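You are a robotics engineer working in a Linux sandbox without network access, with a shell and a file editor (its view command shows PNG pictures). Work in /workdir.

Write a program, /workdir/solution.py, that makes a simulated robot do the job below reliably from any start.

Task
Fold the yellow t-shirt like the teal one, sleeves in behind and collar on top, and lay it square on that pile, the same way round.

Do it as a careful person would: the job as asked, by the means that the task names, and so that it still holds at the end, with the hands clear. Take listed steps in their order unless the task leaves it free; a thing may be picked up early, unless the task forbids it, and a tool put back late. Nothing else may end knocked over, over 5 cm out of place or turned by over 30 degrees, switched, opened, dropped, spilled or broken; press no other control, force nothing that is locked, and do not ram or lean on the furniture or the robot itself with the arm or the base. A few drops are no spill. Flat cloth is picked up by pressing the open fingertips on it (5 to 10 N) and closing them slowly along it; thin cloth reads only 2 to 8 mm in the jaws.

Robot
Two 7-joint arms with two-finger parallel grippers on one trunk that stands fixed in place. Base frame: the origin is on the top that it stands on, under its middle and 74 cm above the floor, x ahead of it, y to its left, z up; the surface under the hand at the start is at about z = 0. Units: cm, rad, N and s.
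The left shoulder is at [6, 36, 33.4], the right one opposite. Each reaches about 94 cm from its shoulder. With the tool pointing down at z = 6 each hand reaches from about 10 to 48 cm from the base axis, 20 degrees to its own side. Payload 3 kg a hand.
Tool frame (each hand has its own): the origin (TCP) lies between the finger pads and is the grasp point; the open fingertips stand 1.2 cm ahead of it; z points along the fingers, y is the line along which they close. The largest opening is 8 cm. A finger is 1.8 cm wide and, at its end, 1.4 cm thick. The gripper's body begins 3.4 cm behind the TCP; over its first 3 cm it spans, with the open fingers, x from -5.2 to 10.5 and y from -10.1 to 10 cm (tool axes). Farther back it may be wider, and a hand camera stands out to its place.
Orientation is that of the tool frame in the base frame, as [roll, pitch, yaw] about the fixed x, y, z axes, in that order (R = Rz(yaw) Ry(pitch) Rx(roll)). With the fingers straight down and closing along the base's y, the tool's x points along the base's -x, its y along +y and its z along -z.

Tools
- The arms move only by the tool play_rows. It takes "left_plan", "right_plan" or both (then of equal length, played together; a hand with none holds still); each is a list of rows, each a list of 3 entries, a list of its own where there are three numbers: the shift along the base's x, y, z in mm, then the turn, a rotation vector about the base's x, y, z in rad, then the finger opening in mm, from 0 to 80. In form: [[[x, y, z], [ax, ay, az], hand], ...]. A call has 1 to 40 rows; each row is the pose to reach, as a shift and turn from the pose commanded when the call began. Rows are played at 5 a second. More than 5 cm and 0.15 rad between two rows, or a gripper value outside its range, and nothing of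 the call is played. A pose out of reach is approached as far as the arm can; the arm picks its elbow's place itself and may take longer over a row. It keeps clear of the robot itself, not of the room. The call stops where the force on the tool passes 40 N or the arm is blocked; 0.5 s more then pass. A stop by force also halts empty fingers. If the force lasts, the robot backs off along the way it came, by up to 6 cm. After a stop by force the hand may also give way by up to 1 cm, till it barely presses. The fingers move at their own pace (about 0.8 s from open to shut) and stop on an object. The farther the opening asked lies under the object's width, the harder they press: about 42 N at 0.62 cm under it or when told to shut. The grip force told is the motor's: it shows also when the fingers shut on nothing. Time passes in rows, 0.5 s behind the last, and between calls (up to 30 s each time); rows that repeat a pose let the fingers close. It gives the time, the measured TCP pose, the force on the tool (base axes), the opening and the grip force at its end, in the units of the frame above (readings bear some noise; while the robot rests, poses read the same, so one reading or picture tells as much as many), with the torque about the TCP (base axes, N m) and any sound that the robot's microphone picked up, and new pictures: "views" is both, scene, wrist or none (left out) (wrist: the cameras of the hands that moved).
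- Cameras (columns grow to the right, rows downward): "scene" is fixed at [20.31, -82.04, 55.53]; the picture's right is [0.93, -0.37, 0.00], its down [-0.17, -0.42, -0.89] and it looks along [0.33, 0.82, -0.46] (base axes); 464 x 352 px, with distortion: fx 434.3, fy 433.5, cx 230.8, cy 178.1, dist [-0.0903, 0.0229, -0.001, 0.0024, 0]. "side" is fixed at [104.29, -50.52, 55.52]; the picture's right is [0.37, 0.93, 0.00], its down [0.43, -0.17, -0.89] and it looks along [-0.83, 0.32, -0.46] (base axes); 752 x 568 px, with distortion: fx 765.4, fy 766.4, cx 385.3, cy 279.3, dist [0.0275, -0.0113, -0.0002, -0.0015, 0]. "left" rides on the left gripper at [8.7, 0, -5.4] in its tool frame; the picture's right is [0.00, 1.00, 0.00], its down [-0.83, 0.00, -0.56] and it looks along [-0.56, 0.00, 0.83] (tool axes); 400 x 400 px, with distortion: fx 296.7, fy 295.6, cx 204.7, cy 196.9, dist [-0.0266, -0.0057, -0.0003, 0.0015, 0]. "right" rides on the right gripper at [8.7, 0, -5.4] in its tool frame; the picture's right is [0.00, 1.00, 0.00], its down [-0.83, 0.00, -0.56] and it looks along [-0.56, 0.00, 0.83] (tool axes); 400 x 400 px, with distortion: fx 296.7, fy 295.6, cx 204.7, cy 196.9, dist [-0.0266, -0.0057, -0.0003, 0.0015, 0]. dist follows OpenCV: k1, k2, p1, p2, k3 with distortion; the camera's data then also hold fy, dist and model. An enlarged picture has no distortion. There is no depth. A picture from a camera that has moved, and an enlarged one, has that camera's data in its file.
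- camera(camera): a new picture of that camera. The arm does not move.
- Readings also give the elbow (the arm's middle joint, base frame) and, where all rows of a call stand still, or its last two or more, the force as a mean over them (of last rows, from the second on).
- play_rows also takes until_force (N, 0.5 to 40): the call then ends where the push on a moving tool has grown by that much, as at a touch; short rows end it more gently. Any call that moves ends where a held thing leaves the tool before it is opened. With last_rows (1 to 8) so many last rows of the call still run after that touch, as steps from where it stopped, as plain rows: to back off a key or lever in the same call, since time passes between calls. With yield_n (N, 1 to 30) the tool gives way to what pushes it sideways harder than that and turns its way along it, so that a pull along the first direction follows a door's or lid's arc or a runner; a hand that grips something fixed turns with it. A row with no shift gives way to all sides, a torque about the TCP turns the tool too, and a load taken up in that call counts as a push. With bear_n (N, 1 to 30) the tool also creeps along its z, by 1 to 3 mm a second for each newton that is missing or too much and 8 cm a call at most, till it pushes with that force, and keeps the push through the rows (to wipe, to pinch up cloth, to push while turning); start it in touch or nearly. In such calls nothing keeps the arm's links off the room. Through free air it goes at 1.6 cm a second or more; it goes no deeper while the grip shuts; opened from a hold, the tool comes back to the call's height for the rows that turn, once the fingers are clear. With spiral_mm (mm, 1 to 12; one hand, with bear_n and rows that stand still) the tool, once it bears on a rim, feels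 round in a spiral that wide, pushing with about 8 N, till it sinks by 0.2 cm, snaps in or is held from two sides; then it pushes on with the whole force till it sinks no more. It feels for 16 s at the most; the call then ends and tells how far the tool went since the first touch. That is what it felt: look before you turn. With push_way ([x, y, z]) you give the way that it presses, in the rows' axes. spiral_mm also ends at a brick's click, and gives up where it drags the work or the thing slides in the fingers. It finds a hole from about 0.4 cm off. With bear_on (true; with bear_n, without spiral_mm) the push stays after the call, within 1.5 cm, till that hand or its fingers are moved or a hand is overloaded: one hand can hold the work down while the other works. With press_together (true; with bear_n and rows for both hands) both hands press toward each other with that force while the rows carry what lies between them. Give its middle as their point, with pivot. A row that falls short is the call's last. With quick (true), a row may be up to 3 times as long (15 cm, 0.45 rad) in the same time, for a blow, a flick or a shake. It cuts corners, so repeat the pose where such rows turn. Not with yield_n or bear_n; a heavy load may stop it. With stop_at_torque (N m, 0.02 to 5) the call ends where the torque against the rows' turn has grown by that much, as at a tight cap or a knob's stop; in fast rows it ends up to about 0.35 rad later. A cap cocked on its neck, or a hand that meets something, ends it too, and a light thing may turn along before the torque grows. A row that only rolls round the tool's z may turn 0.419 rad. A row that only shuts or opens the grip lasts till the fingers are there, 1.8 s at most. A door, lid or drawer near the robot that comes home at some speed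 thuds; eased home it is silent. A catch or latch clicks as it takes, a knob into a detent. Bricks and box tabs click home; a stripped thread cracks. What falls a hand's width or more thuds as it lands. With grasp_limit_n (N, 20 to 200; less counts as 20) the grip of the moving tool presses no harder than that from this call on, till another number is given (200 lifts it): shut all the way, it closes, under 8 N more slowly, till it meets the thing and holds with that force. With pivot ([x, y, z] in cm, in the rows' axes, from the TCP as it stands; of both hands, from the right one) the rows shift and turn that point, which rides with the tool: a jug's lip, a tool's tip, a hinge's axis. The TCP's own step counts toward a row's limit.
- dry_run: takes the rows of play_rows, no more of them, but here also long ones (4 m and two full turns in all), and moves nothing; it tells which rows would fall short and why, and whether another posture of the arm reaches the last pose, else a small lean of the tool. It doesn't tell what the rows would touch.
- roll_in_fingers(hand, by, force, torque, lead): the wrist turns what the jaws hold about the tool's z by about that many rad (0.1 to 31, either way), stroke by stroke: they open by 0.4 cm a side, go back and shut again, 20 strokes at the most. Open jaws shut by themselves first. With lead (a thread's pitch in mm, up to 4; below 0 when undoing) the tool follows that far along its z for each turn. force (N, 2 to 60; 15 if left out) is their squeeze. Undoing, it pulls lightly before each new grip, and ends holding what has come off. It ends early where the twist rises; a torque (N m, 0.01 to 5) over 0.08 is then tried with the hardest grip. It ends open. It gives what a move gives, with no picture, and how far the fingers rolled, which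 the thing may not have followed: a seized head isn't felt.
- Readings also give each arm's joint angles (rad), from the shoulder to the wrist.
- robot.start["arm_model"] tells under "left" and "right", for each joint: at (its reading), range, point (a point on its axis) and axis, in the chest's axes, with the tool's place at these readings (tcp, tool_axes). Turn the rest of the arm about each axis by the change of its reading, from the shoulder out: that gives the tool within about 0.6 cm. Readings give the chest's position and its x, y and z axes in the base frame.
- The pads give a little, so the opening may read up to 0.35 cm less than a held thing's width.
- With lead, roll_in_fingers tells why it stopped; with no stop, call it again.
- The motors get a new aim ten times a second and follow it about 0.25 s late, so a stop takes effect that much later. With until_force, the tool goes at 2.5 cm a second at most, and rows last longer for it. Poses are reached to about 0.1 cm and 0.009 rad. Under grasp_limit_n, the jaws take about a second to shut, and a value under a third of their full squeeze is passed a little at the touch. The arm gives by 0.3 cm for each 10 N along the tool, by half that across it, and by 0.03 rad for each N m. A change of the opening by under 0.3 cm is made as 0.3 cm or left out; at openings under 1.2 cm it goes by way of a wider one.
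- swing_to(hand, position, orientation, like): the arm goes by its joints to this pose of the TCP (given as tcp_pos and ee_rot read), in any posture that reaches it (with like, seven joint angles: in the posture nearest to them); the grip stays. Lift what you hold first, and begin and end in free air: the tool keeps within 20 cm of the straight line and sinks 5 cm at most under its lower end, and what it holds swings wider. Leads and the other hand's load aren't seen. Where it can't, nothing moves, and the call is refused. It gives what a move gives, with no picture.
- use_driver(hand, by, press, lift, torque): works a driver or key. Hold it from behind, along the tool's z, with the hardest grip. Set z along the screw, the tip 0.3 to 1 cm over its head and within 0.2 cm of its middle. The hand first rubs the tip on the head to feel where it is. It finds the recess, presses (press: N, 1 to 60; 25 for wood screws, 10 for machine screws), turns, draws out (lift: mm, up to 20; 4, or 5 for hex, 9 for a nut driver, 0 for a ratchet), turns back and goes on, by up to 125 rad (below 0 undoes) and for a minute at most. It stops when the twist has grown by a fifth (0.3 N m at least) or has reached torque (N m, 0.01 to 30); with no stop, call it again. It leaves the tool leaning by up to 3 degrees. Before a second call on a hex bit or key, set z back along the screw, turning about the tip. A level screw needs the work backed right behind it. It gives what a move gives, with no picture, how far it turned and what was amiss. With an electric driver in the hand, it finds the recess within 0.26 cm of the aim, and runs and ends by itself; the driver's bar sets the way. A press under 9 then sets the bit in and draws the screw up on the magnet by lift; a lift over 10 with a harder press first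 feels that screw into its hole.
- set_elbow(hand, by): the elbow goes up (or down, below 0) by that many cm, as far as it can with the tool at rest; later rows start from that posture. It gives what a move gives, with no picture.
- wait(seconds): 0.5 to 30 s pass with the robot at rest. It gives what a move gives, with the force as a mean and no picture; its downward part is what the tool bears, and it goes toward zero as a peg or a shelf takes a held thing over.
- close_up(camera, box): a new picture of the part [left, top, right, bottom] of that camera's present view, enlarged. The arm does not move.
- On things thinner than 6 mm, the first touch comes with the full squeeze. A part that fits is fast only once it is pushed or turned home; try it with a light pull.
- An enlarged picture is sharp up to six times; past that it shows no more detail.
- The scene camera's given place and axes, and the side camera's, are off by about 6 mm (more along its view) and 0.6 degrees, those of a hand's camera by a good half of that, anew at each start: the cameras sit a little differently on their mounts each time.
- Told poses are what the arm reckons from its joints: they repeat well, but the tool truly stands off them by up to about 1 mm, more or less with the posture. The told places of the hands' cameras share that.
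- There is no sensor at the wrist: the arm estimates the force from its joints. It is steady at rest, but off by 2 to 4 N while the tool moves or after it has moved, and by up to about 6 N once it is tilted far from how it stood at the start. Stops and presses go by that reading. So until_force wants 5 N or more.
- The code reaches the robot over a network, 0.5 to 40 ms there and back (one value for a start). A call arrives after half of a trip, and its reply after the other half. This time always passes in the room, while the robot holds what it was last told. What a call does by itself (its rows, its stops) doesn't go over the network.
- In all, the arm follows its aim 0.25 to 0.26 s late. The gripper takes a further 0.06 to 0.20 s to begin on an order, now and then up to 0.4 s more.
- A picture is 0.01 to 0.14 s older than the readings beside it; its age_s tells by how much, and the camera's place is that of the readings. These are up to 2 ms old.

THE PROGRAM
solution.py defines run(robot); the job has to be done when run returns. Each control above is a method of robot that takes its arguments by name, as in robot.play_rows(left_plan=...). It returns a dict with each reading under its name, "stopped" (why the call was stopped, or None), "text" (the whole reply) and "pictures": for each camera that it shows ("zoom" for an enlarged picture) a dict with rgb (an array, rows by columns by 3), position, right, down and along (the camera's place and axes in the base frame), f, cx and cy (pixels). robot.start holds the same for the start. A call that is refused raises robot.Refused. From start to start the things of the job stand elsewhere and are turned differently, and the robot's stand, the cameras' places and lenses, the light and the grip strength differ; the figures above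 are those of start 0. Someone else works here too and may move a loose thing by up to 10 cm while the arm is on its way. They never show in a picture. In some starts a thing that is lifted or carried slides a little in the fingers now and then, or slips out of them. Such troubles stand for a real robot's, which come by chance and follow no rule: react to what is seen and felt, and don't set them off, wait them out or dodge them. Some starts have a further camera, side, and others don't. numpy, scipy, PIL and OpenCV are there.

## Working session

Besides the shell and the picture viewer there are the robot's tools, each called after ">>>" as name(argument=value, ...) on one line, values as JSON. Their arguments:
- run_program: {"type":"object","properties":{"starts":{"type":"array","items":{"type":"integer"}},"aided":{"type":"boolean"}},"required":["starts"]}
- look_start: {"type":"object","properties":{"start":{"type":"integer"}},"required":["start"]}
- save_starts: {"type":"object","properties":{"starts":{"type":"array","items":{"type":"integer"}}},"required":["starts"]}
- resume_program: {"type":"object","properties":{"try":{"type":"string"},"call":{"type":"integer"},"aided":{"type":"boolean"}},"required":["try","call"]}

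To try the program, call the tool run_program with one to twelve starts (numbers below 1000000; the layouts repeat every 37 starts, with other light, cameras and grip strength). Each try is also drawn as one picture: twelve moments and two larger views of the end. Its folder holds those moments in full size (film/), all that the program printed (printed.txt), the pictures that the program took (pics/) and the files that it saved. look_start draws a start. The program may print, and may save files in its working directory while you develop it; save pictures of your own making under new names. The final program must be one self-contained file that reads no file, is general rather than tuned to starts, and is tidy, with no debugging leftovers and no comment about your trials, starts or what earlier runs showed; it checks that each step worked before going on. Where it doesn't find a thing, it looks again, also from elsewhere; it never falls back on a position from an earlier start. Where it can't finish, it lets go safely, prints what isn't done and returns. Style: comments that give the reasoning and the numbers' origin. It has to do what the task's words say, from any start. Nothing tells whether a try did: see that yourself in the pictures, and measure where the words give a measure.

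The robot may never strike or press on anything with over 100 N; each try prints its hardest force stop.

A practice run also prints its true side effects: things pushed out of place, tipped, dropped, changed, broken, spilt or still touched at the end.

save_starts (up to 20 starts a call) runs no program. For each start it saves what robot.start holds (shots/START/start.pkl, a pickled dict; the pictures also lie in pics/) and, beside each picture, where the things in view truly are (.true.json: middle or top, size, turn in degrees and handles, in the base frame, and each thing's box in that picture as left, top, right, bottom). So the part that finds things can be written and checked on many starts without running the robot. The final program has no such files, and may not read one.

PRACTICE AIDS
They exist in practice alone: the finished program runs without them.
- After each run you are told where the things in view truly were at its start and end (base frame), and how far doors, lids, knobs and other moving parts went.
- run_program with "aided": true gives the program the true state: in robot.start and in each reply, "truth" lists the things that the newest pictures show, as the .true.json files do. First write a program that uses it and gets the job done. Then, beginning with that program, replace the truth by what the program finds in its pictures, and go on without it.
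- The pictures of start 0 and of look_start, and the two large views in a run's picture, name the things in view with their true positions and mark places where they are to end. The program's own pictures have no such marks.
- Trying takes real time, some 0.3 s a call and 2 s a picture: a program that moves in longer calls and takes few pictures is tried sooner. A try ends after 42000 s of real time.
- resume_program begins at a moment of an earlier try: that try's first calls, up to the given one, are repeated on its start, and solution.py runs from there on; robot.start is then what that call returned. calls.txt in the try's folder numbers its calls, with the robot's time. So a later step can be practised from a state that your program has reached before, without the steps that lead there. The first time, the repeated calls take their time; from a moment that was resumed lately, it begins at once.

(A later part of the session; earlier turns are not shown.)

```bash
cd /workdir && cat dev/d_shirt.py dev/e_see.py
```

```text
FOLD = 9.1
STRETCH = 0.7
SPREAD = 0.6
GRIP_LINE = FOLD + 1.8
HALF_OUTLINE = np.array([(0, -1.3), (3, -1.1), (4.3, -0.7), (5.15, -0.15), (6.3, -1), (13.8, -4), (19.5, -7.2), (25.1, -11.4),
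                         (19.9, -19.1), (16.3, -18), (16.3, -43), (0, -43)])
SHOULDER = np.array([GRIP_LINE, -4.2])
CUFF = np.array([23.2, -11.7])
HEM_CORNER = np.array([15.0, -41.7])
HEM_FOLD = np.array([GRIP_LINE, -41.6])


class Frame:
    def __init__(self, origin, angle, sign=1):
        self.origin, self.angle, self.sign = np.asarray(origin, float), angle, sign
        self.axes = np.array([sign * unit(angle - np.pi / 2), unit(angle)])

    def __call__(self, points):
        points = np.array(points, float)
        points[..., :2] = self.origin + points[..., :2] @ self.axes
        return points

    def local(self, xy):
        return (xy - self.origin) @ self.axes.T


def patch(xs, ys):
    return np.array([(x, y) for x in xs for y in ys], float)


def mirrored(half):
    return np.vstack([half, half[::-1] * [-1, 1]])


def along_edges(polygon, step=0.5):
    walked = np.r_[0, np.cumsum(length(np.diff(polygon, axis=0)))]
    return np.stack([np.interp(np.linspace(0, walked[-1], int(walked[-1] / step) + 2), walked, c) for c in polygon.T], -1)


def pair(hand, a, b):
    return dict(zip((hand, OTHER[hand]), np.broadcast_arrays(np.asarray(a, float), np.asarray(b, float))))


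def either_way(a, b):
    return [(0, pair(hand, a, b)) for hand in HANDS]


def on_table(points):
    return np.c_[points, [1.5] * len(points)][:, None]


def placed(frame, tracks):
    return {h: frame(track) for h, track in tracks.items()}


def facing(tracks):
    return {h: np.c_[tracks[h], bearing(tracks[OTHER[h]] - tracks[h])] for h in HANDS}


def swept(tracks):
    ends = along_edges(np.hstack([track[:, :2] for track in tracks.values()]), 7)
    return np.linspace(ends[:, :2], ends[:, 2:], 7).reshape(-1, 2)


def trail(end, way, hang, drag):
    rows = np.array([(hang + drag, hang + 5), ((hang + drag) / 2 - 1.5, hang / 2 + 1), (5, 6.5), (0, 2.7)])
    return np.c_[end - rows[:, :1] * way, rows[:, 1]]


def side_tracks(drag, chord=SHOULDER[1] - HEM_FOLD[1]):
    return [trail(SHOULDER - [0, down], (1, 0), 35, drag) for down in (0, chord)]


def end_tracks(kind, half, drag):
    y, way, hang = dict(shoulders=(-4.6, 1, 39), hem=(HEM_CORNER[1], -1, 42))[kind]
    return [trail((x, y), (0, way), hang, drag) for x in (half, -half)]


def arc(start, end, z, end_z):
    start, end = np.asarray(start, float), np.asarray(end, float)
    radius = max(length(end - start) / 2, 2)
    return np.array([(*(start + t * (end - start)), z + t * (end_z - z) + up * radius)
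                     for t, up in ((0, 0), (0.17, 0.55), (0.5, 0.85), (0.83, 0.52), (1, 0))])


def corner_hand(room):
    return 'right' if room.pile.axes[0, 1] > 0 else 'left'


def landing(room, xs=(-8.4, 8.4), hang=20):
    rows = np.array([(hang + 9, hang + 5), (hang + 8, hang - 0.5), (8.5, hang / 2 + 1.5), (2.5, 6), (0, 2.7)]) + [-10.3, PILE_TOP]
    if VARIANT['land'] == 'trail':
        rows = trail((0, -10.3), (0, -1), hang, 10)[:, 1:] + [0, PILE_TOP]
    return pair(corner_hand(room), *(room.pile(np.c_[[x] * len(rows), rows]) for x in xs))


def push_plans(room, goal, loaded):
    by = room.pile.local(goal.origin)
    outward = -np.sign(by) * (abs(by) == abs(by).max())
    across = outward[::-1] * [-1, 1]
    bare, plans = room.with_pile(Frame((999, 0), 0)), []
    for hand, stance in itertools.product(HANDS, PUSH_STANCES[:3] if loaded else PUSH_STANCES):
        if max(length(frame.origin - BASE[hand]) for frame in (room.pile, goal)) < 85:
            lean = (stance.sideways * across - stance.ahead * outward) @ goal.axes
            for aside in [np.sign(stance.sideways)] + ([-2.5, 2.5] if outward[0] and stance.opening else []):
                face = outward * (PILE_HALF + 0.7) + aside * across
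                points = [room.pile(face + 2.3 * outward), *np.linspace(room.pile(face), goal(face), 4)]
                track = [pose(point, stance.z, bearing(outward @ goal.axes), lean, stance.opening) for point in points]
                cost = 0.1 * abs(aside) + 0.5 * stance.ahead + (0 if stance.opening else 0.03 * length(by))
                plans.append(Plan(bare, {hand: track}, [hand], cost, twists=(stance.twist,), twist_cost=0, leans=[(0, 0)]))
    return plans


def push_cost(room, goal, loaded=False):
    distance = length(goal.origin - room.pile.origin)
    return min([plan.cost for plan in push_plans(room, goal, loaded)] + [3.5]) + 0.01 * distance if distance > 1 else 0


def way_of(pile, goal):
    return np.linspace(pile(PILE_OUTLINE[::6]), goal(PILE_OUTLINE[::6]), 20).reshape(-1, 2)


def way_is_clear(room, goal):
    way = way_of(room.pile, goal)
    return room.inside_edge(way).min() > -3 and room.off_robot(way).min() > min(1, room.off_robot(room.pile(PILE_OUTLINE)).min() - 1.5)


def waiting_rooms(room):
    yield room
    for way in (-1, 1):
        goals = (Frame(room.pile([way * x, 0]), room.pile.angle) for x in range(48, 5, -3))
        for goal in goals:
            if way_is_clear(room, goal) and push_cost(room, goal) + push_cost(room.with_pile(goal), room.pile) < 1.1:
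                yield room.with_pile(goal)
                break


def find_docks(room, home):
    docks = []
    for by in [(x, 0) for x in range(-33, 19, 3)] + [(0, y) for y in (9, 13, 17, 21)]:
        there = room.with_pile(Frame(home(by), home.angle))
        if way_is_clear(room, there.pile):
            cost = Plan(there, facing(landing(there)), (), twist_cost=0.5).cost
            docks.append((cost + (push_cost(room, there.pile) + push_cost(there, home, loaded=True) if cost < 2.5 else 9), there.pile))
    least = min(cost for cost, _ in docks)
    LOG('docks', [(round(float(cost), 1), home.local(there.origin).round().tolist()) for cost, there in sorted(docks, key=lambda dock: dock[0])[:4]])
    return [(cost - least, dock) for cost, dock in docks if cost < least + 2.5]


def docking_costs(room, packet):
    costs = []
    for cost, dock in room.docks:
        middle, half = Frame((room.pile.origin + dock.origin) / 2, dock.angle), abs(dock.local(room.pile.origin)) / 2
        costs.append(cost + worry(off_box(middle, PILE_HALF + half, packet).min(-1) - 1.5) + worry(off_box(dock, PILE_HALF, packet).min(-1) - 3.5))
    return np.array(costs)


VARIANT = dict(land='shelf', peel=True)
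PILE_OUTLINE = along_edges(mirrored(np.array([(0, 10.3), (3, 10.5), (5, 11.1), (6.6, 9.9), (8.7, 9.1), (9.2, 8), (9, -2), (8.7, -9), (7.7, -10.7), (0, -11.4)])))
Stance = collections.namedtuple('Stance', 'twist ahead sideways z opening')
PUSH_STANCES = [Stance(0, 0.45, 0, 1.75, 80), Stance(0, 0.45, 0.28, 2.05, 0), Stance(0, 0.45, -0.28, 2.05, 0),
                Stance(0, 0, 0, 2.3, 80), Stance(np.pi, 0, 0, 2.3, 80), Stance(np.pi, 0.25, 0, 1.9, 80)]
Lay = collections.namedtuple('Lay', 'tracks bare pinches loose later cost drag sign packet', defaults=((), 0, 0, 1, ()))
Site = collections.namedtuple('Site', 'total cost frame lay')


def cone_lays(hand):
    held = (0, 37, 22)
    tracks = pair(hand, [(0, 4, 51), held, held], [(0, -12, 75), (0, -3, 1.5), (0, 6, 1.5)])
    return [Lay(tracks, patch((-3, 3), (-3, 7)), np.array([(0.0, 2)]), patch((-6, 6), (15, 30)))]


def wide_lays(hand):
    for drag, short, sign in itertools.product((4, 9, 14), (0, 8), (1, -1)):
        rows = np.array([(0, short - 32 - drag, 37), (0, short - 15 - drag / 2, 18), (0, min(short - 4, -1), 6 + max(short - 3, 0)), (0, 0, 2.6)])
        shoulders = np.array([(20.4, short - 12.9), (1.6, short - 27.8)])
        top = np.array([(17, -21), (10, -27), (-13, -30), (-14, -21), (-8, -12), (8, -12)]) + [0, short]
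        yield Lay(pair(hand, rows + [23, 0, 0], rows - [23, 0, 0]), np.array([(-23.0, 0), (-17, -6), (17, -6)]), shoulders, top,
                  [either_way(*on_table(shoulders))], 0.06 * (14 - drag) + 0.07 * short, drag, sign)


def side_lays(hand, room):
    far = np.array([CUFF, HEM_CORNER, SHOULDER]) * [-1, 1]
    flap = pair(hand, *(arc(p, (-2 * FOLD - p[0], p[1]), 1.5, 3)[::2] for p in far[:2]))
    half = either_way(*(arc((x, -41.9), (x, -6), 1.5, 4)[[0, 2, 3, 4]] for x in (8.3, -8.3)))
    for drag, sign in itertools.product((4, 9, 14), (1, -1)):
        corners = pair(corner_hand(room), *on_table([(sign * 8.5, -21), (-sign * 8.5, -21)]))
        yield Lay(pair(hand, *side_tracks(drag)), patch((-FOLD, 0, FOLD), np.linspace(-43, 0, 9)), far, patch([-16.3], np.linspace(-43, -5, 6)),
                  [[(0, flap)], half, [(0, corners)]], 0.06 * (14 - drag), drag, sign, along_edges(mirrored(np.array([(0, 0), (9.5, 0), (9.5, -22.5), (0, -22.5)])), 7))


def end_lays(hand, kind, side_sites):
    grips = np.array([SHOULDER, HEM_FOLD])
    least = min(site.total for site in side_sites.values())
    later = [[(site.total - least, pair(h, *on_table(grips) * [-sign, 1, 1])) for (h, sign), site in side_sites.items()]]
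    if kind == 'shoulders':
        later.append(either_way(*on_table([HEM_CORNER, HEM_CORNER * [-1, 1]])))
    for drag in (3, 7, 11):
        yield Lay(pair(hand, *end_tracks(kind, 12 if kind == 'shoulders' else 15, drag)), patch((-8, 0, 8), np.linspace(-38, -8, 6)),
                  mirrored(np.array([SHOULDER, HALF_OUTLINE[10]])), mirrored(np.array([(16.3, -30), (18, -18), (18, -6), (5, 0)])), later, 0.08 * (11 - drag), drag)


def find_sites(room, lays, count):
    spots = patch(np.arange(8, 66, 2.0), np.arange(-44, 45, 2.0))
    spots = spots[room.free(spots) > 1]
    found = []
    for lay, angle in itertools.product(lays, np.radians(np.arange(0, 360, 10))):
        turned = Frame((0, 0), angle, lay.sign)
        if direction(turned(lay.tracks['left'][-1] - lay.tracks['right'][-1])[:2])[1] < -0.45:
            continue
        origins = spots - turned(lay.bare.mean(0))
        cost = lay.cost + worry(room.free(origins[:, None] + turned(lay.bare)).min(1) - 0.5)
        origins, cost = np.c_[origins, 0 * cost][cost < 5, None], cost[cost < 5]
        if not len(cost):
            continue
        at = lambda points: origins[..., :2] + turned(points)
        cost += (worry(room.footing(at(lay.pinches)) - 1.5).clip(max=3) + 0.6 * (room.off_pile(at(lay.pinches)) < 0)).sum(1)
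        cost += 1.5 * (1 - np.clip(room.free(at(lay.loose)) / 4 + 0.5, 0, 1)).mean(1)
        cost += worry(room.off_robot(at(swept(lay.tracks))).min(1) - 1)
        if len(lay.packet):
            cost += docking_costs(room, at(lay.packet)).min(0)
        ends = at([track[-1, :2] for track in lay.tracks.values()])
        cost += worry(room.inside_edge(ends).min(1) / 2 + 2) + worry(room.off_pile(ends).min(1) - 3).clip(max=1.5)
        reach = lambda tracks: reach_cost({h: origins + turned(track) for h, track in tracks.items()}).max(1) / 2
        total = cost + reach(lay.tracks) + sum(np.min([extra + reach(tracks) for extra, tracks in step], 0) for step in lay.later)
        found += [Site(total[i], cost[i], Frame(origins[i, 0, :2], angle, lay.sign), lay) for i in np.argsort(total)[:5:2]]
    rated = []
    for _, cost, frame, lay in sorted(found, key=lambda site: site.total)[:count]:
        arms = lambda tracks, pinching=HANDS: Plan(room, facing(placed(frame, tracks)), pinching, twists=TWISTS[:3]).cost
        cost += sum(min(extra + arms(tracks) for extra, tracks in step) for step in lay.later)
        rated.append(Site(cost + arms(lay.tracks, ()), cost, frame, lay))
    return sorted(rated, key=lambda site: site.total)


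def is_print(rgb, saturation=0.3):
    h, s, v = hsv(rgb)
    return ((h < 20) | (h > 345) | ((h > 74) & (h < 150))) & (s > saturation) & (v > 0.1)


def is_shirt(rgb):
    return is_yellow(rgb) | is_print(rgb, 0.55)


def unhidden(pic):
    v, u = np.indices(pic['rgb'].shape[:2])
    return ((v - pic['cy']) / pic['f'] < 0.24) | (abs(u - pic['cx']) / pic['f'] < 0.3)


def signed_distance(mask):
    return np.where(mask, ndimage.distance_transform_edt(mask) - 0.5, 0.5 - ndimage.distance_transform_edt(~mask))


class Shape:
    def __init__(self, pics, centre, z, test=is_shirt):
        self.grid = grid = Grid(centre, 45, 0.25)
        self.pics, self.z = pics, z(grid.xy) if callable(z) else np.full((grid.n, grid.n), z)
        depths = []
        for pic in pics:
            vote = grid.sample(pic, np.where(test(pic['rgb']), 1, -1) * unhidden(pic), self.z)
            seen = abs(vote) > 1e-3
            if (vote > 0).any():
                nearest = ndimage.distance_transform_edt(~seen, return_distances=False, return_indices=True)
                blob = ndimage.binary_fill_holes(ndimage.binary_opening(vote[tuple(nearest)] > 0, iterations=2))
                depths.append(np.where(ndimage.binary_closing(seen), signed_distance(blob) * grid.step, np.nan))
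        low, high = (how.reduce(depths + [np.full_like(self.z, np.nan)]) for how in (np.fmin, np.fmax))
        both = np.nan_to_num(low + np.minimum(high - low, 0.8) / 2, nan=-1)
        self.mask = ndimage.binary_fill_holes(largest(ndimage.gaussian_filter(both, 1) > 0))
        self.points = grid.xy[self.mask]
        self.area = len(self.points) * grid.step ** 2
        self.depth = signed_distance(self.mask) * grid.step
        self.printed = ((self.depth > 2) & (sum(grid.sample(p, is_print(p['rgb']), self.z) for p in pics) > 0.5)).sum() * grid.step ** 2
        self.outline = np.zeros((0, 2))
        if self.area:
            ring = max(cv2.findContours(self.mask.astype(np.uint8), cv2.RETR_EXTERNAL, cv2.CHAIN_APPROX_NONE)[0], key=len)
            ring = ndimage.gaussian_filter1d(grid.origin + grid.step * ring[:, 0, ::-1], 1.0, axis=0, mode='wrap')
            self.outline = along_edges(ring if cv2.contourArea(ring.astype(np.float32), True) > 0 else ring[::-1], 0.25)

    def inside(self, xy):
        return self.grid.read(self.depth, np.asarray(xy, float))

    def raised(self, xy):
        return np.concatenate([xy, self.grid.read(self.z, xy)[..., None]], -1)

    def extent(self, frame, axis, ats, way):
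        local = frame.local(self.points)
        return np.array([way * (way * local[abs(local[:, 1 - axis] - at) < 0.4, axis]).max(initial=-99) for at in ats])

    def tip(self, near, way, reach, room, inset=1.15):
        points = self.grid.xy[(self.depth > inset) & (length(self.grid.xy - near) < reach)]
        points = points[room.footing(points) > 1]
        return points[np.argmax(points @ way)] if len(points) else None

    def change(self, pic, spot):
        near = Grid(spot, 7, 0.5)
        rows = np.indices(pic['rgb'].shape[:2])[0]
        vote = near.sample(pic, np.where(is_shirt(pic['rgb']), 1, -1) * ((rows - pic['cy']) / pic['f'] < 0.22), self.raised(near.xy)[..., 2])
        depth = self.inside(near.xy)
        gone, come = (((sign * depth > 1.5) & (sign * vote < -0.5)).mean() for sign in (1, -1))
        LOG('   still', gone, come)
        return max(gone, come / 2)

    def lobes(self):
        core = self.depth > min(4.5, 0.8 * self.depth.max())
        beyond, nearest = ndimage.distance_transform_edt(~core, return_indices=True)
        beyond = beyond * self.grid.step * (self.depth > 1.1)
        found = []
        for _ in range(6):
            index = np.unravel_index(beyond.argmax(), beyond.shape)
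            spot = self.grid.xy[index]
            found.append((beyond[index], spot, bearing(self.grid.xy[tuple(nearest[:, index[0], index[1]])] - spot)))
            beyond[length(self.grid.xy - spot) < 6] = 0
        return found

    def corners(self):
        ring, found = self.outline, []
        arm = np.arange(6, 45)
        for i in range(len(ring)):
            lines = []
            for part in (ring[(i + arm) % len(ring)], ring[(i - arm) % len(ring)]):
                middle = part.mean(0)
                spread, axes = np.linalg.eigh(np.cov((part - middle).T))
                lines.append((middle, axes[:, 1] * np.sign(axes[:, 1] @ (middle - ring[i])), np.sqrt(abs(spread[0]))))
            (p, u, rough_u), (q, v, rough_v) = lines
            angle = np.arccos(np.clip(u @ v, -1, 1))
            if not 0.95 < angle < 2.0 or self.inside(ring[i] + 3 * (u + v)) < 1:
                continue
            apex = p + u * np.linalg.solve(np.c_[u, -v], q - p)[0]
            found.append(Corner(rough_u + rough_v + 0.3 * length(apex - ring[i]) + 0.6 * abs(angle - 1.5), apex, (u, v)))
        best = []
        for corner in sorted(found, key=lambda c: c.flaw):
            if all(length(corner.apex - other.apex) > 6 for other in best):
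                best.append(corner)
        return best


Corner = collections.namedtuple('Corner', 'flaw apex edges')
OUTLINE = along_edges(mirrored(HALF_OUTLINE), 0.6)
FLAT_SIDE = OUTLINE[OUTLINE[:, 0] > -6.5]
TOP_EDGE = FLAT_SIDE[(FLAT_SIDE[:, 1] > -8) | (FLAT_SIDE[:, 0] > 19)]
COLLAR = OUTLINE[(abs(OUTLINE[:, 0]) < 8.3) & (OUTLINE[:, 1] > -5)]
NECKLINE = along_edges(np.array([(-2, -6.8), (0, -7.2), (2, -6.8), (3.7, -5.7), (5, -4)]), 0.3)


def misfit(misses):
    return float(np.sqrt(np.mean(np.minimum(np.square(misses), 1.44))))


def fit(shape, points, frame):
    def misses(p):
        depth = shape.inside(Frame(p[:2], p[2] / 20, frame.sign)(points))
        return depth - np.clip(np.median(depth), -0.7, 0.7)
    found = optimize.least_squares(misses, [*frame.origin, 20 * frame.angle], loss='cauchy', f_scale=0.6, max_nfev=40)
    return misfit(found.fun), Frame(found.x[:2], found.x[2] / 20, frame.sign)


def find_folded(shape):
    middle, _, degrees = cv2.minAreaRect(shape.outline.astype(np.float32))
    return sorted((fit(shape, PILE_OUTLINE, Frame(middle, np.radians(degrees + 90 * k))) for k in range(4)), key=lambda f: f[0])


def find_pile(pics, near):
    shape = Shape(pics, near, PILE_TOP - 0.4, is_teal)
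    return find_folded(shape)[0] if shape.area > 300 else (np.inf, None)


def find_tops(shape):
    ring, found = shape.outline, []
    cuff, collar = HALF_OUTLINE[7], HALF_OUTLINE[3]
    for sign in (1, -1):
        other = np.roll(ring, -93 * sign, 0)
        angles = np.pi / 2 + bearing(other - ring) - bearing((collar - cuff) * [sign, 1])
        frames = [Frame(p - Frame((0, 0), a, sign)((cuff + collar) / 2), a, sign) for p, a in zip((ring + other)[::2] / 2, angles[::2])]
        rough = np.minimum(abs(shape.inside([f(TOP_EDGE) for f in frames])), 2.5).mean(1)
        minima = np.flatnonzero(rough == ndimage.minimum_filter1d(rough, 11, mode='wrap'))
        for i in minima[np.argsort(rough[minima])[:3]]:
            flaw, frame = fit(shape, TOP_EDGE, frames[i])
            collar_flaw, own = fit(shape, COLLAR, frame)
            if flaw < 0.37:
                found.append((flaw, frame))
            elif flaw < 0.56 and collar_flaw < 0.23 and length(own.origin - frame.origin) < 2:
                found.append((flaw, own))
    return sorted(found, key=lambda f: f[0])


def neckline_contrast(shape, frame):
    normal = direction(np.gradient(NECKLINE, axis=0)) @ [[0, 1], [-1, 0]]
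    shifts = patch(np.arange(-1.2, 1.3, 0.2), np.arange(-1, 1.1, 0.2))[:, None]
    best = 0
    for pic in shape.pics:
        light = np.log(cv2.GaussianBlur(pic['rgb'].astype(np.float32).sum(-1), (0, 0), 0.6) + 1)
        outer, seam, inner = (cv2.remap(light, *project(pic, shape.raised(frame(NECKLINE + shifts + d * normal))), cv2.INTER_LINEAR) for d in (-0.55, 0, 0.55))
        dark = ndimage.uniform_filter1d(np.minimum(outer, inner) - seam, 5, axis=1)
        best = max(best, np.percentile(dark, 30, axis=1).max())
    return best


def face_up(shape, frame):
    return shape.printed > 1.5 or neckline_contrast(shape, frame) > 0.025


def hem_frame(corner, across, along):
    sign = np.sign(wrap(bearing(across) - bearing(along)))
    turned = Frame((0, 0), bearing(along + unit(bearing(across) - sign * np.pi / 2)), sign)
    return Frame(corner.apex - turned(HALF_OUTLINE[10]), turned.angle, sign)


def find_flat_sides(shape, corners):
    for corner in corners:
        for across, along in itertools.permutations(corner.edges):
            hem = hem_frame(corner, across, along)
            fits = [fit(shape, COLLAR, Frame(hem([x, 0]), hem.angle, hem.sign)) for x in (-3, 0, 3)]
            for flaw, collar in sorted(fits, key=lambda f: f[0]):
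                x, y = hem.local(collar.origin)
                LOG('   flat?', corner.apex, flaw, x, y, wrap(collar.angle - hem.angle)) if abs(x) < 8 and abs(y) < 8 else None
                if flaw < 0.3 and -4 < x < 2.5 and abs(y) < 3 and abs(wrap(collar.angle - hem.angle)) < 0.3:
                    yield flaw + 0.1 * abs(x), collar, hem
                    break


def squared(shape, heading):
    middle, _, degrees = cv2.minAreaRect(shape.outline.astype(np.float32))
    frame = Frame(middle, min(np.radians(degrees + 90 * np.arange(4)), key=lambda a: abs(wrap(a - heading))))
    reach = np.ptp(frame.local(shape.outline)[:, 1]) / 2
    ys = np.linspace(2.5 - reach, reach - 5, 10)
    slope, shift = np.polyfit(ys, (shape.extent(frame, 0, ys, 1) + shape.extent(frame, 0, ys, -1)) / 2, 1)
    return Frame(frame([shift, 0]), frame.angle - np.arctan(slope))
```

```bash
cd /workdir && cat dev/f_moves.py
```

```text
Pinch = collections.namedtuple('Pinch', 'opening thickness least further')
AT_SEAM = Pinch(30, 0, 0.14, 0.8)
AT_TIP = Pinch(28, 0.2, 0.14, 0.8)
AT_OPEN_HEM = Pinch(42, 0, 0.32, 1.3)
AT_STRIP = Pinch(40, 0.15, 0.26, 0.3)
AT_PACKET = Pinch(38, 0.5, 0.4, 0.3)


class Setback(Exception):
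    pass


class NoWay(Setback):
    pass


class Lost(Exception):
    pass


def at_speed(stops, speed):
    return [dict(stop, speed=speed) for stop in stops]


def spaced(stop, more):
    return {h: shifted(stop[h], more / 2 * direction((stop[h] - stop[OTHER[h]])[:2])) for h in HANDS}


def carried(grips, tracks):
    t = np.array([0.08, 0.35, 0.7, 1])
    start, end = np.array([grips[h] for h in HANDS]), np.array([tracks[h][0] for h in HANDS])
    across = [(left - right)[:2] for left, right in (start, end)]
    turns = [np.pi / 2 + wrap(bearing(d) - np.pi / 2) for d in across]
    half = min(length(start[0] - start[1]), length(across[1])) / 2 * unit(turns[0] + t * (turns[1] - turns[0]))
    middle = (np.outer(1 - t, start.mean(0)) + np.outer(t, end.mean(0)))[:, :2]
    z = np.maximum(end[0, 2] * np.array([0.42, 0.8, 1, 1]), start[:, 2].max())
    return {h: np.vstack([grips[h], np.c_[middle + SIDE[h] * half, z], tracks[h]]) for h in HANDS}


class Worker:
    def __init__(self, robot):
        self.arms = Arms(robot)
        self.holding = set()
        self.room = None
        self.gains = dict.fromkeys(HANDS, np.ones(3))
        self.empty_pinches = self.alarms = 0
        self.dice = np.random.default_rng(0)

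    def move(self, *stops, **options):
        if not self.arms.move(*stops, **options):
            raise Setback(self.arms.reading['stopped'] or 'an arm fell short')
        if any(self.arms.width(h) < 0.08 for h in self.holding):
            raise Setback('the cloth slipped out of the fingers')

    def swing(self, goal):
        todo = list(goal)
        for _ in range(2):
            todo = [h for h in todo if not self.arms.swing(h, goal[h])]
        if todo and len(goal) == 2:
            first, second = todo[0], OTHER[todo[0]]
            if any(self.arms.swing(second, p) for p in PARKED[second]):
                todo = [h for h in (first, second) if not self.arms.swing(h, goal[h])]
        return todo

    def picture(self, hand):
        return balanced(self.arms.picture(hand), self.gains[hand])

    def look(self, target):
        for ahead, apart in ((15, 27), (22, 32), (12, 38)):
            if not self.swing({h: camera_pose(np.array([0.5 * target[0] + ahead, 0.6 * target[1] + apart * SIDE[h], 56]), target) for h in HANDS}):
                break
        return [self.picture(h) for h in HANDS]

    def watch(self, hand, target, height):
        offsets = np.vstack([[0, 0], *(r * unit(np.arange(6) * np.pi / 3) for r in (11, 22))])
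        eyes = np.array([(*(target + offset), height) for offset in offsets for _ in range(5)])
        poses = np.array([camera_pose(eye, target, middle_yaw(hand, target) + 0.9 * (k % 5 - 2)) for k, eye in enumerate(eyes)])
        spheres, cost = self.room.arm_cost(hand, poses)
        theirs = links(OTHER[hand], self.arms.now(OTHER[hand]))[0]
        seen = np.c_[target + np.vstack([[0, 0], 13 * unit(np.arange(6) * np.pi / 3)]), np.zeros(7)]
        sight = np.linspace(eyes[:, None], seen, 8).transpose(1, 0, 2, 3).reshape(len(eyes), -1, 1, 3)
        cost += worry(gaps(spheres, theirs) - 2) + 0.5 * worry((length(sight - theirs) - RADII).min((1, 2)) / 2)
        cost += 0.015 * length(eyes[:, :2] - target) + 0.03 * abs(poses[:, 3] - self.arms.now(hand)[3])
        if not any(self.arms.swing(hand, p) for p in poses[np.argsort(cost)[:8]]):
            raise NoWay('no way to a place to look from')
        return [self.picture(hand)]

    def first_clash(self, room, stops):
        steps, ends = self.arms.steps(stops)
        poses = {h: np.array([step.get(h, self.arms.now(h)) for step in steps]) for h in HANDS}
        meet = gaps(*(links(h, poses[h])[0] for h in HANDS), first=11) < 0
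        for hands, bad in [(HANDS, meet)] + [([h], room.headroom(poses[h]) < 0) for h in steps[0]]:
            if bad[2:].any():
                LOG('   clash', hands, 'stop', int(np.searchsorted(ends, 2 + bad[2:].argmax())))
                return hands, int(np.searchsorted(ends, 2 + bad[2:].argmax()))
        return None

    def ready_poses(self, plan, variety):
        offsets = np.vstack([[0, 0], *(r * unit(np.arange(6) * np.pi / 3) for r in (4, 8))])
        poses, spheres, costs = {}, {}, {}
        for h, first in plan.stops[0].items():
            above = [shifted(backed(first, up), offset) for up in (17, 24) for offset in offsets]
            poses[h] = np.array([self.arms.now(h)] if h in self.holding else above if h in plan.pinching else [first])
            spheres[h], cost = self.room.arm_cost(h, poses[h])
            costs[h] = (cost + worry(links(h, poses[h])[1] - 23) + worry(length(poses[h][:, :2]) - 16)
                        + 0.03 * length(poses[h][:, :3] - first[:3]) + variety * self.dice.random(len(cost)))
        total = costs['left'][:, None] + costs['right'] + worry((gaps(spheres['left'][:, None], spheres['right']) - 3) / 2)
        return {h: poses[h][k] for h, k in zip(HANDS, np.unravel_index(total.argmin(), total.shape)) if h not in self.holding}

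    def approach(self, plans):
        swings = 0
        for attempt in range(60):
            plan = min(plans, key=lambda p: p.cost)
            ready, miss = self.ready_poses(plan, 0.15 * swings), None
            if attempt % 12 == 11 or any(length((self.arms.now(h) - p)[:3]) > 13 or abs((self.arms.now(h) - p)[3]) > 1.1 for h, p in ready.items()):
                swings += 1
                if swings > 8:
                    break
                refused = self.swing(ready)
                miss = refused and (refused, 0)
            stops = [{h: stop[h] for h in plan.moving} for stop in plan.stops]
            hover = {h: backed(p, 9, 55) if h in plan.pinching else p for h, p in stops[0].items()}
            miss = miss or self.first_clash(plan.room, [hover, *stops]) or self.arms.first_miss([hover, *stops])
            if not miss:
                LOG('plan cost', plan.cost, 'extra', plan.extra, 'tries', attempt, 'swings', swings)
                return plan, hover, stops
            for hand, other_plan in itertools.product(miss[0], plans):
                other_plan.shun(hand, [plan.stops[max(miss[1] - back, 0)][hand] for back in (1, 2)])
        raise NoWay('the arms have no way for the next step')

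    def pinch(self, poses, pinches):
        low = {h: changed(p, p[2] + 0.12 + pinches[h].thickness + 0.5 * length(p[4:6]), pinches[h].opening) for h, p in poses.items()}
        shut = {h: changed(p, grip=0) for h, p in low.items()}
        self.move({h: backed(p, 2.0) for h, p in low.items()}, dict(low, speed=6))
        self.arms.move(low, low, shut, shut, bear_n=8, push_way=[0, 0, -1])

    def take(self, shape, plans):
        if not plans:
            raise NoWay('no place to take the cloth to')
        plan, hover, stops = self.approach(plans)
        if plan.pinching:
            self.move(hover, views='wrist')
            change = max(shape.change(balanced(self.arms.reading['pictures'][h], self.gains[h]), stops[0][h][:2]) for h in plan.pinching)
            self.alarms = self.alarms + 1 if change > 0.15 * (1 + self.alarms) else 0
            if self.alarms:
                raise Setback('the shirt has been moved')
            self.pinch({h: stops[0][h] for h in plan.pinching}, plan.pinching)
            for _ in range(2):
                thin = {h: pinch for h, pinch in plan.pinching.items() if self.arms.width(h) < pinch.least}
                if thin:
                    LOG('REPINCH', list(thin), [self.arms.width(h) for h in thin])
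                    self.move({h: backed(self.arms.now(h), 0.8) for h in thin}, {h: backed(self.arms.now(h), 2.5, thin[h].opening) for h in thin})
                    for stop, h in itertools.product(stops if len(plan.moving) == 2 else [], thin):
                        stop[h] = shifted(stop[h], thin[h].further * direction((stop[OTHER[h]] - stop[h])[:2]))
                    self.pinch({h: stops[0][h] for h in thin}, thin)
            self.holding |= set(plan.pinching)
            self.empty_pinches = self.empty_pinches + 1 if any(self.arms.width(h) < 0.14 for h in plan.pinching) else 0
            if self.empty_pinches:
                raise Setback('a pinch caught nothing')
        return stops[1:], plan.note

    def release(self, hands, wipe=(0, 0)):
        self.holding -= set(hands)
        if hands:
            opened = {h: changed(self.arms.now(h), grip=20 if any(wipe) else 32) for h in hands}
            wiped = {h: changed(shifted(p, wipe), grip=32) for h, p in opened.items()}
            self.arms.move(opened)
            self.arms.move(*[dict(wiped, speed=8)] * any(wipe), {h: backed(p, 4) for h, p in wiped.items()}, {h: backed(p, 12, 80) for h, p in wiped.items()})

    def carry_and_lay(self, stops, feel=0.0, speeds=(23, 22, 11), wipe=(0, 0)):
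        if feel:
            self.move(*at_speed(stops[:4], speeds[0]))
            self.arms.move(dict(spaced(stops[4], feel), speed=2.5), until_force=6)
            lacking = length((stops[4]['left'] - stops[4]['right'])[:2]) + feel - length((self.arms.now('left') - self.arms.now('right'))[:2])
            LOG('stretch lacking', lacking)
            stops = [spaced(stop, -max(lacking, 0)) for stop in stops]
        else:
            self.move(*at_speed([*stops[:3], stops[4]], speeds[0]))
        LOG.shot(self.arms, 'HANG', 'scene')
        self.move(*at_speed(stops[5:-1], speeds[1]), *at_speed(stops[-1:], speeds[2]))
        self.release(HANDS, wipe)

    def see_pile(self, pics, near):
        flaw, pile = find_pile(pics, near.origin)
        LOG('   pile', flaw, pile and (near.local(pile.origin).round(1).tolist(), round(np.degrees(wrap(pile.angle - near.angle)), 1)))
        if flaw < 0.45:
            self.room.pile = Frame(pile.origin, near.angle + wrap(4 * (pile.angle - near.angle)) / 4)
        return flaw < 0.45

    def watch_pile(self, target):
        hand = min(HANDS, key=lambda h: length(target - BASE[h]))
        self.swing({OTHER[hand]: PARKED[OTHER[hand]][0]})
        return self.watch(hand, target, 46)

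    def push_pile(self, goal, loaded):
        plan, hover, stops = self.approach(push_plans(self.room, goal, loaded))
        hand, = hover
        beside, touch, *_, end = (stop[hand] for stop in stops)
        LOG('PUSH', hand, self.room.pile.local(goal.origin), 'lean', length(touch[4:6]), 'yaw', wrap(touch[3] - goal.angle), 'at', self.room.pile.local(touch[:2]))
        self.move(hover, {hand: backed(beside, 4)}, {hand: beside, 'speed': 8}, {hand: touch, 'speed': 6})
        self.arms.move({hand: end, 'speed': 9})
        now = self.arms.now(hand)
        self.room.pile = Frame(goal.origin + (now - end)[:2], goal.angle)
        clear = shifted(now, 0.6 * (beside - touch)[:2])
        self.move({hand: clear}, {hand: backed(clear, 12, 80)})

    def move_bare_pile(self, goal):
        for _ in range(3):
            before = self.room.pile.origin
            if length(before - goal.origin) < 3.5:
                return
            self.push_pile(goal, loaded=False)
            expected = self.room.pile
            self.see_pile(self.watch_pile(expected.origin), expected) or self.see_pile(self.look((before + expected.origin) / 2), expected)
            LOG.truth(LOG.last, 'PUSHED')
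```

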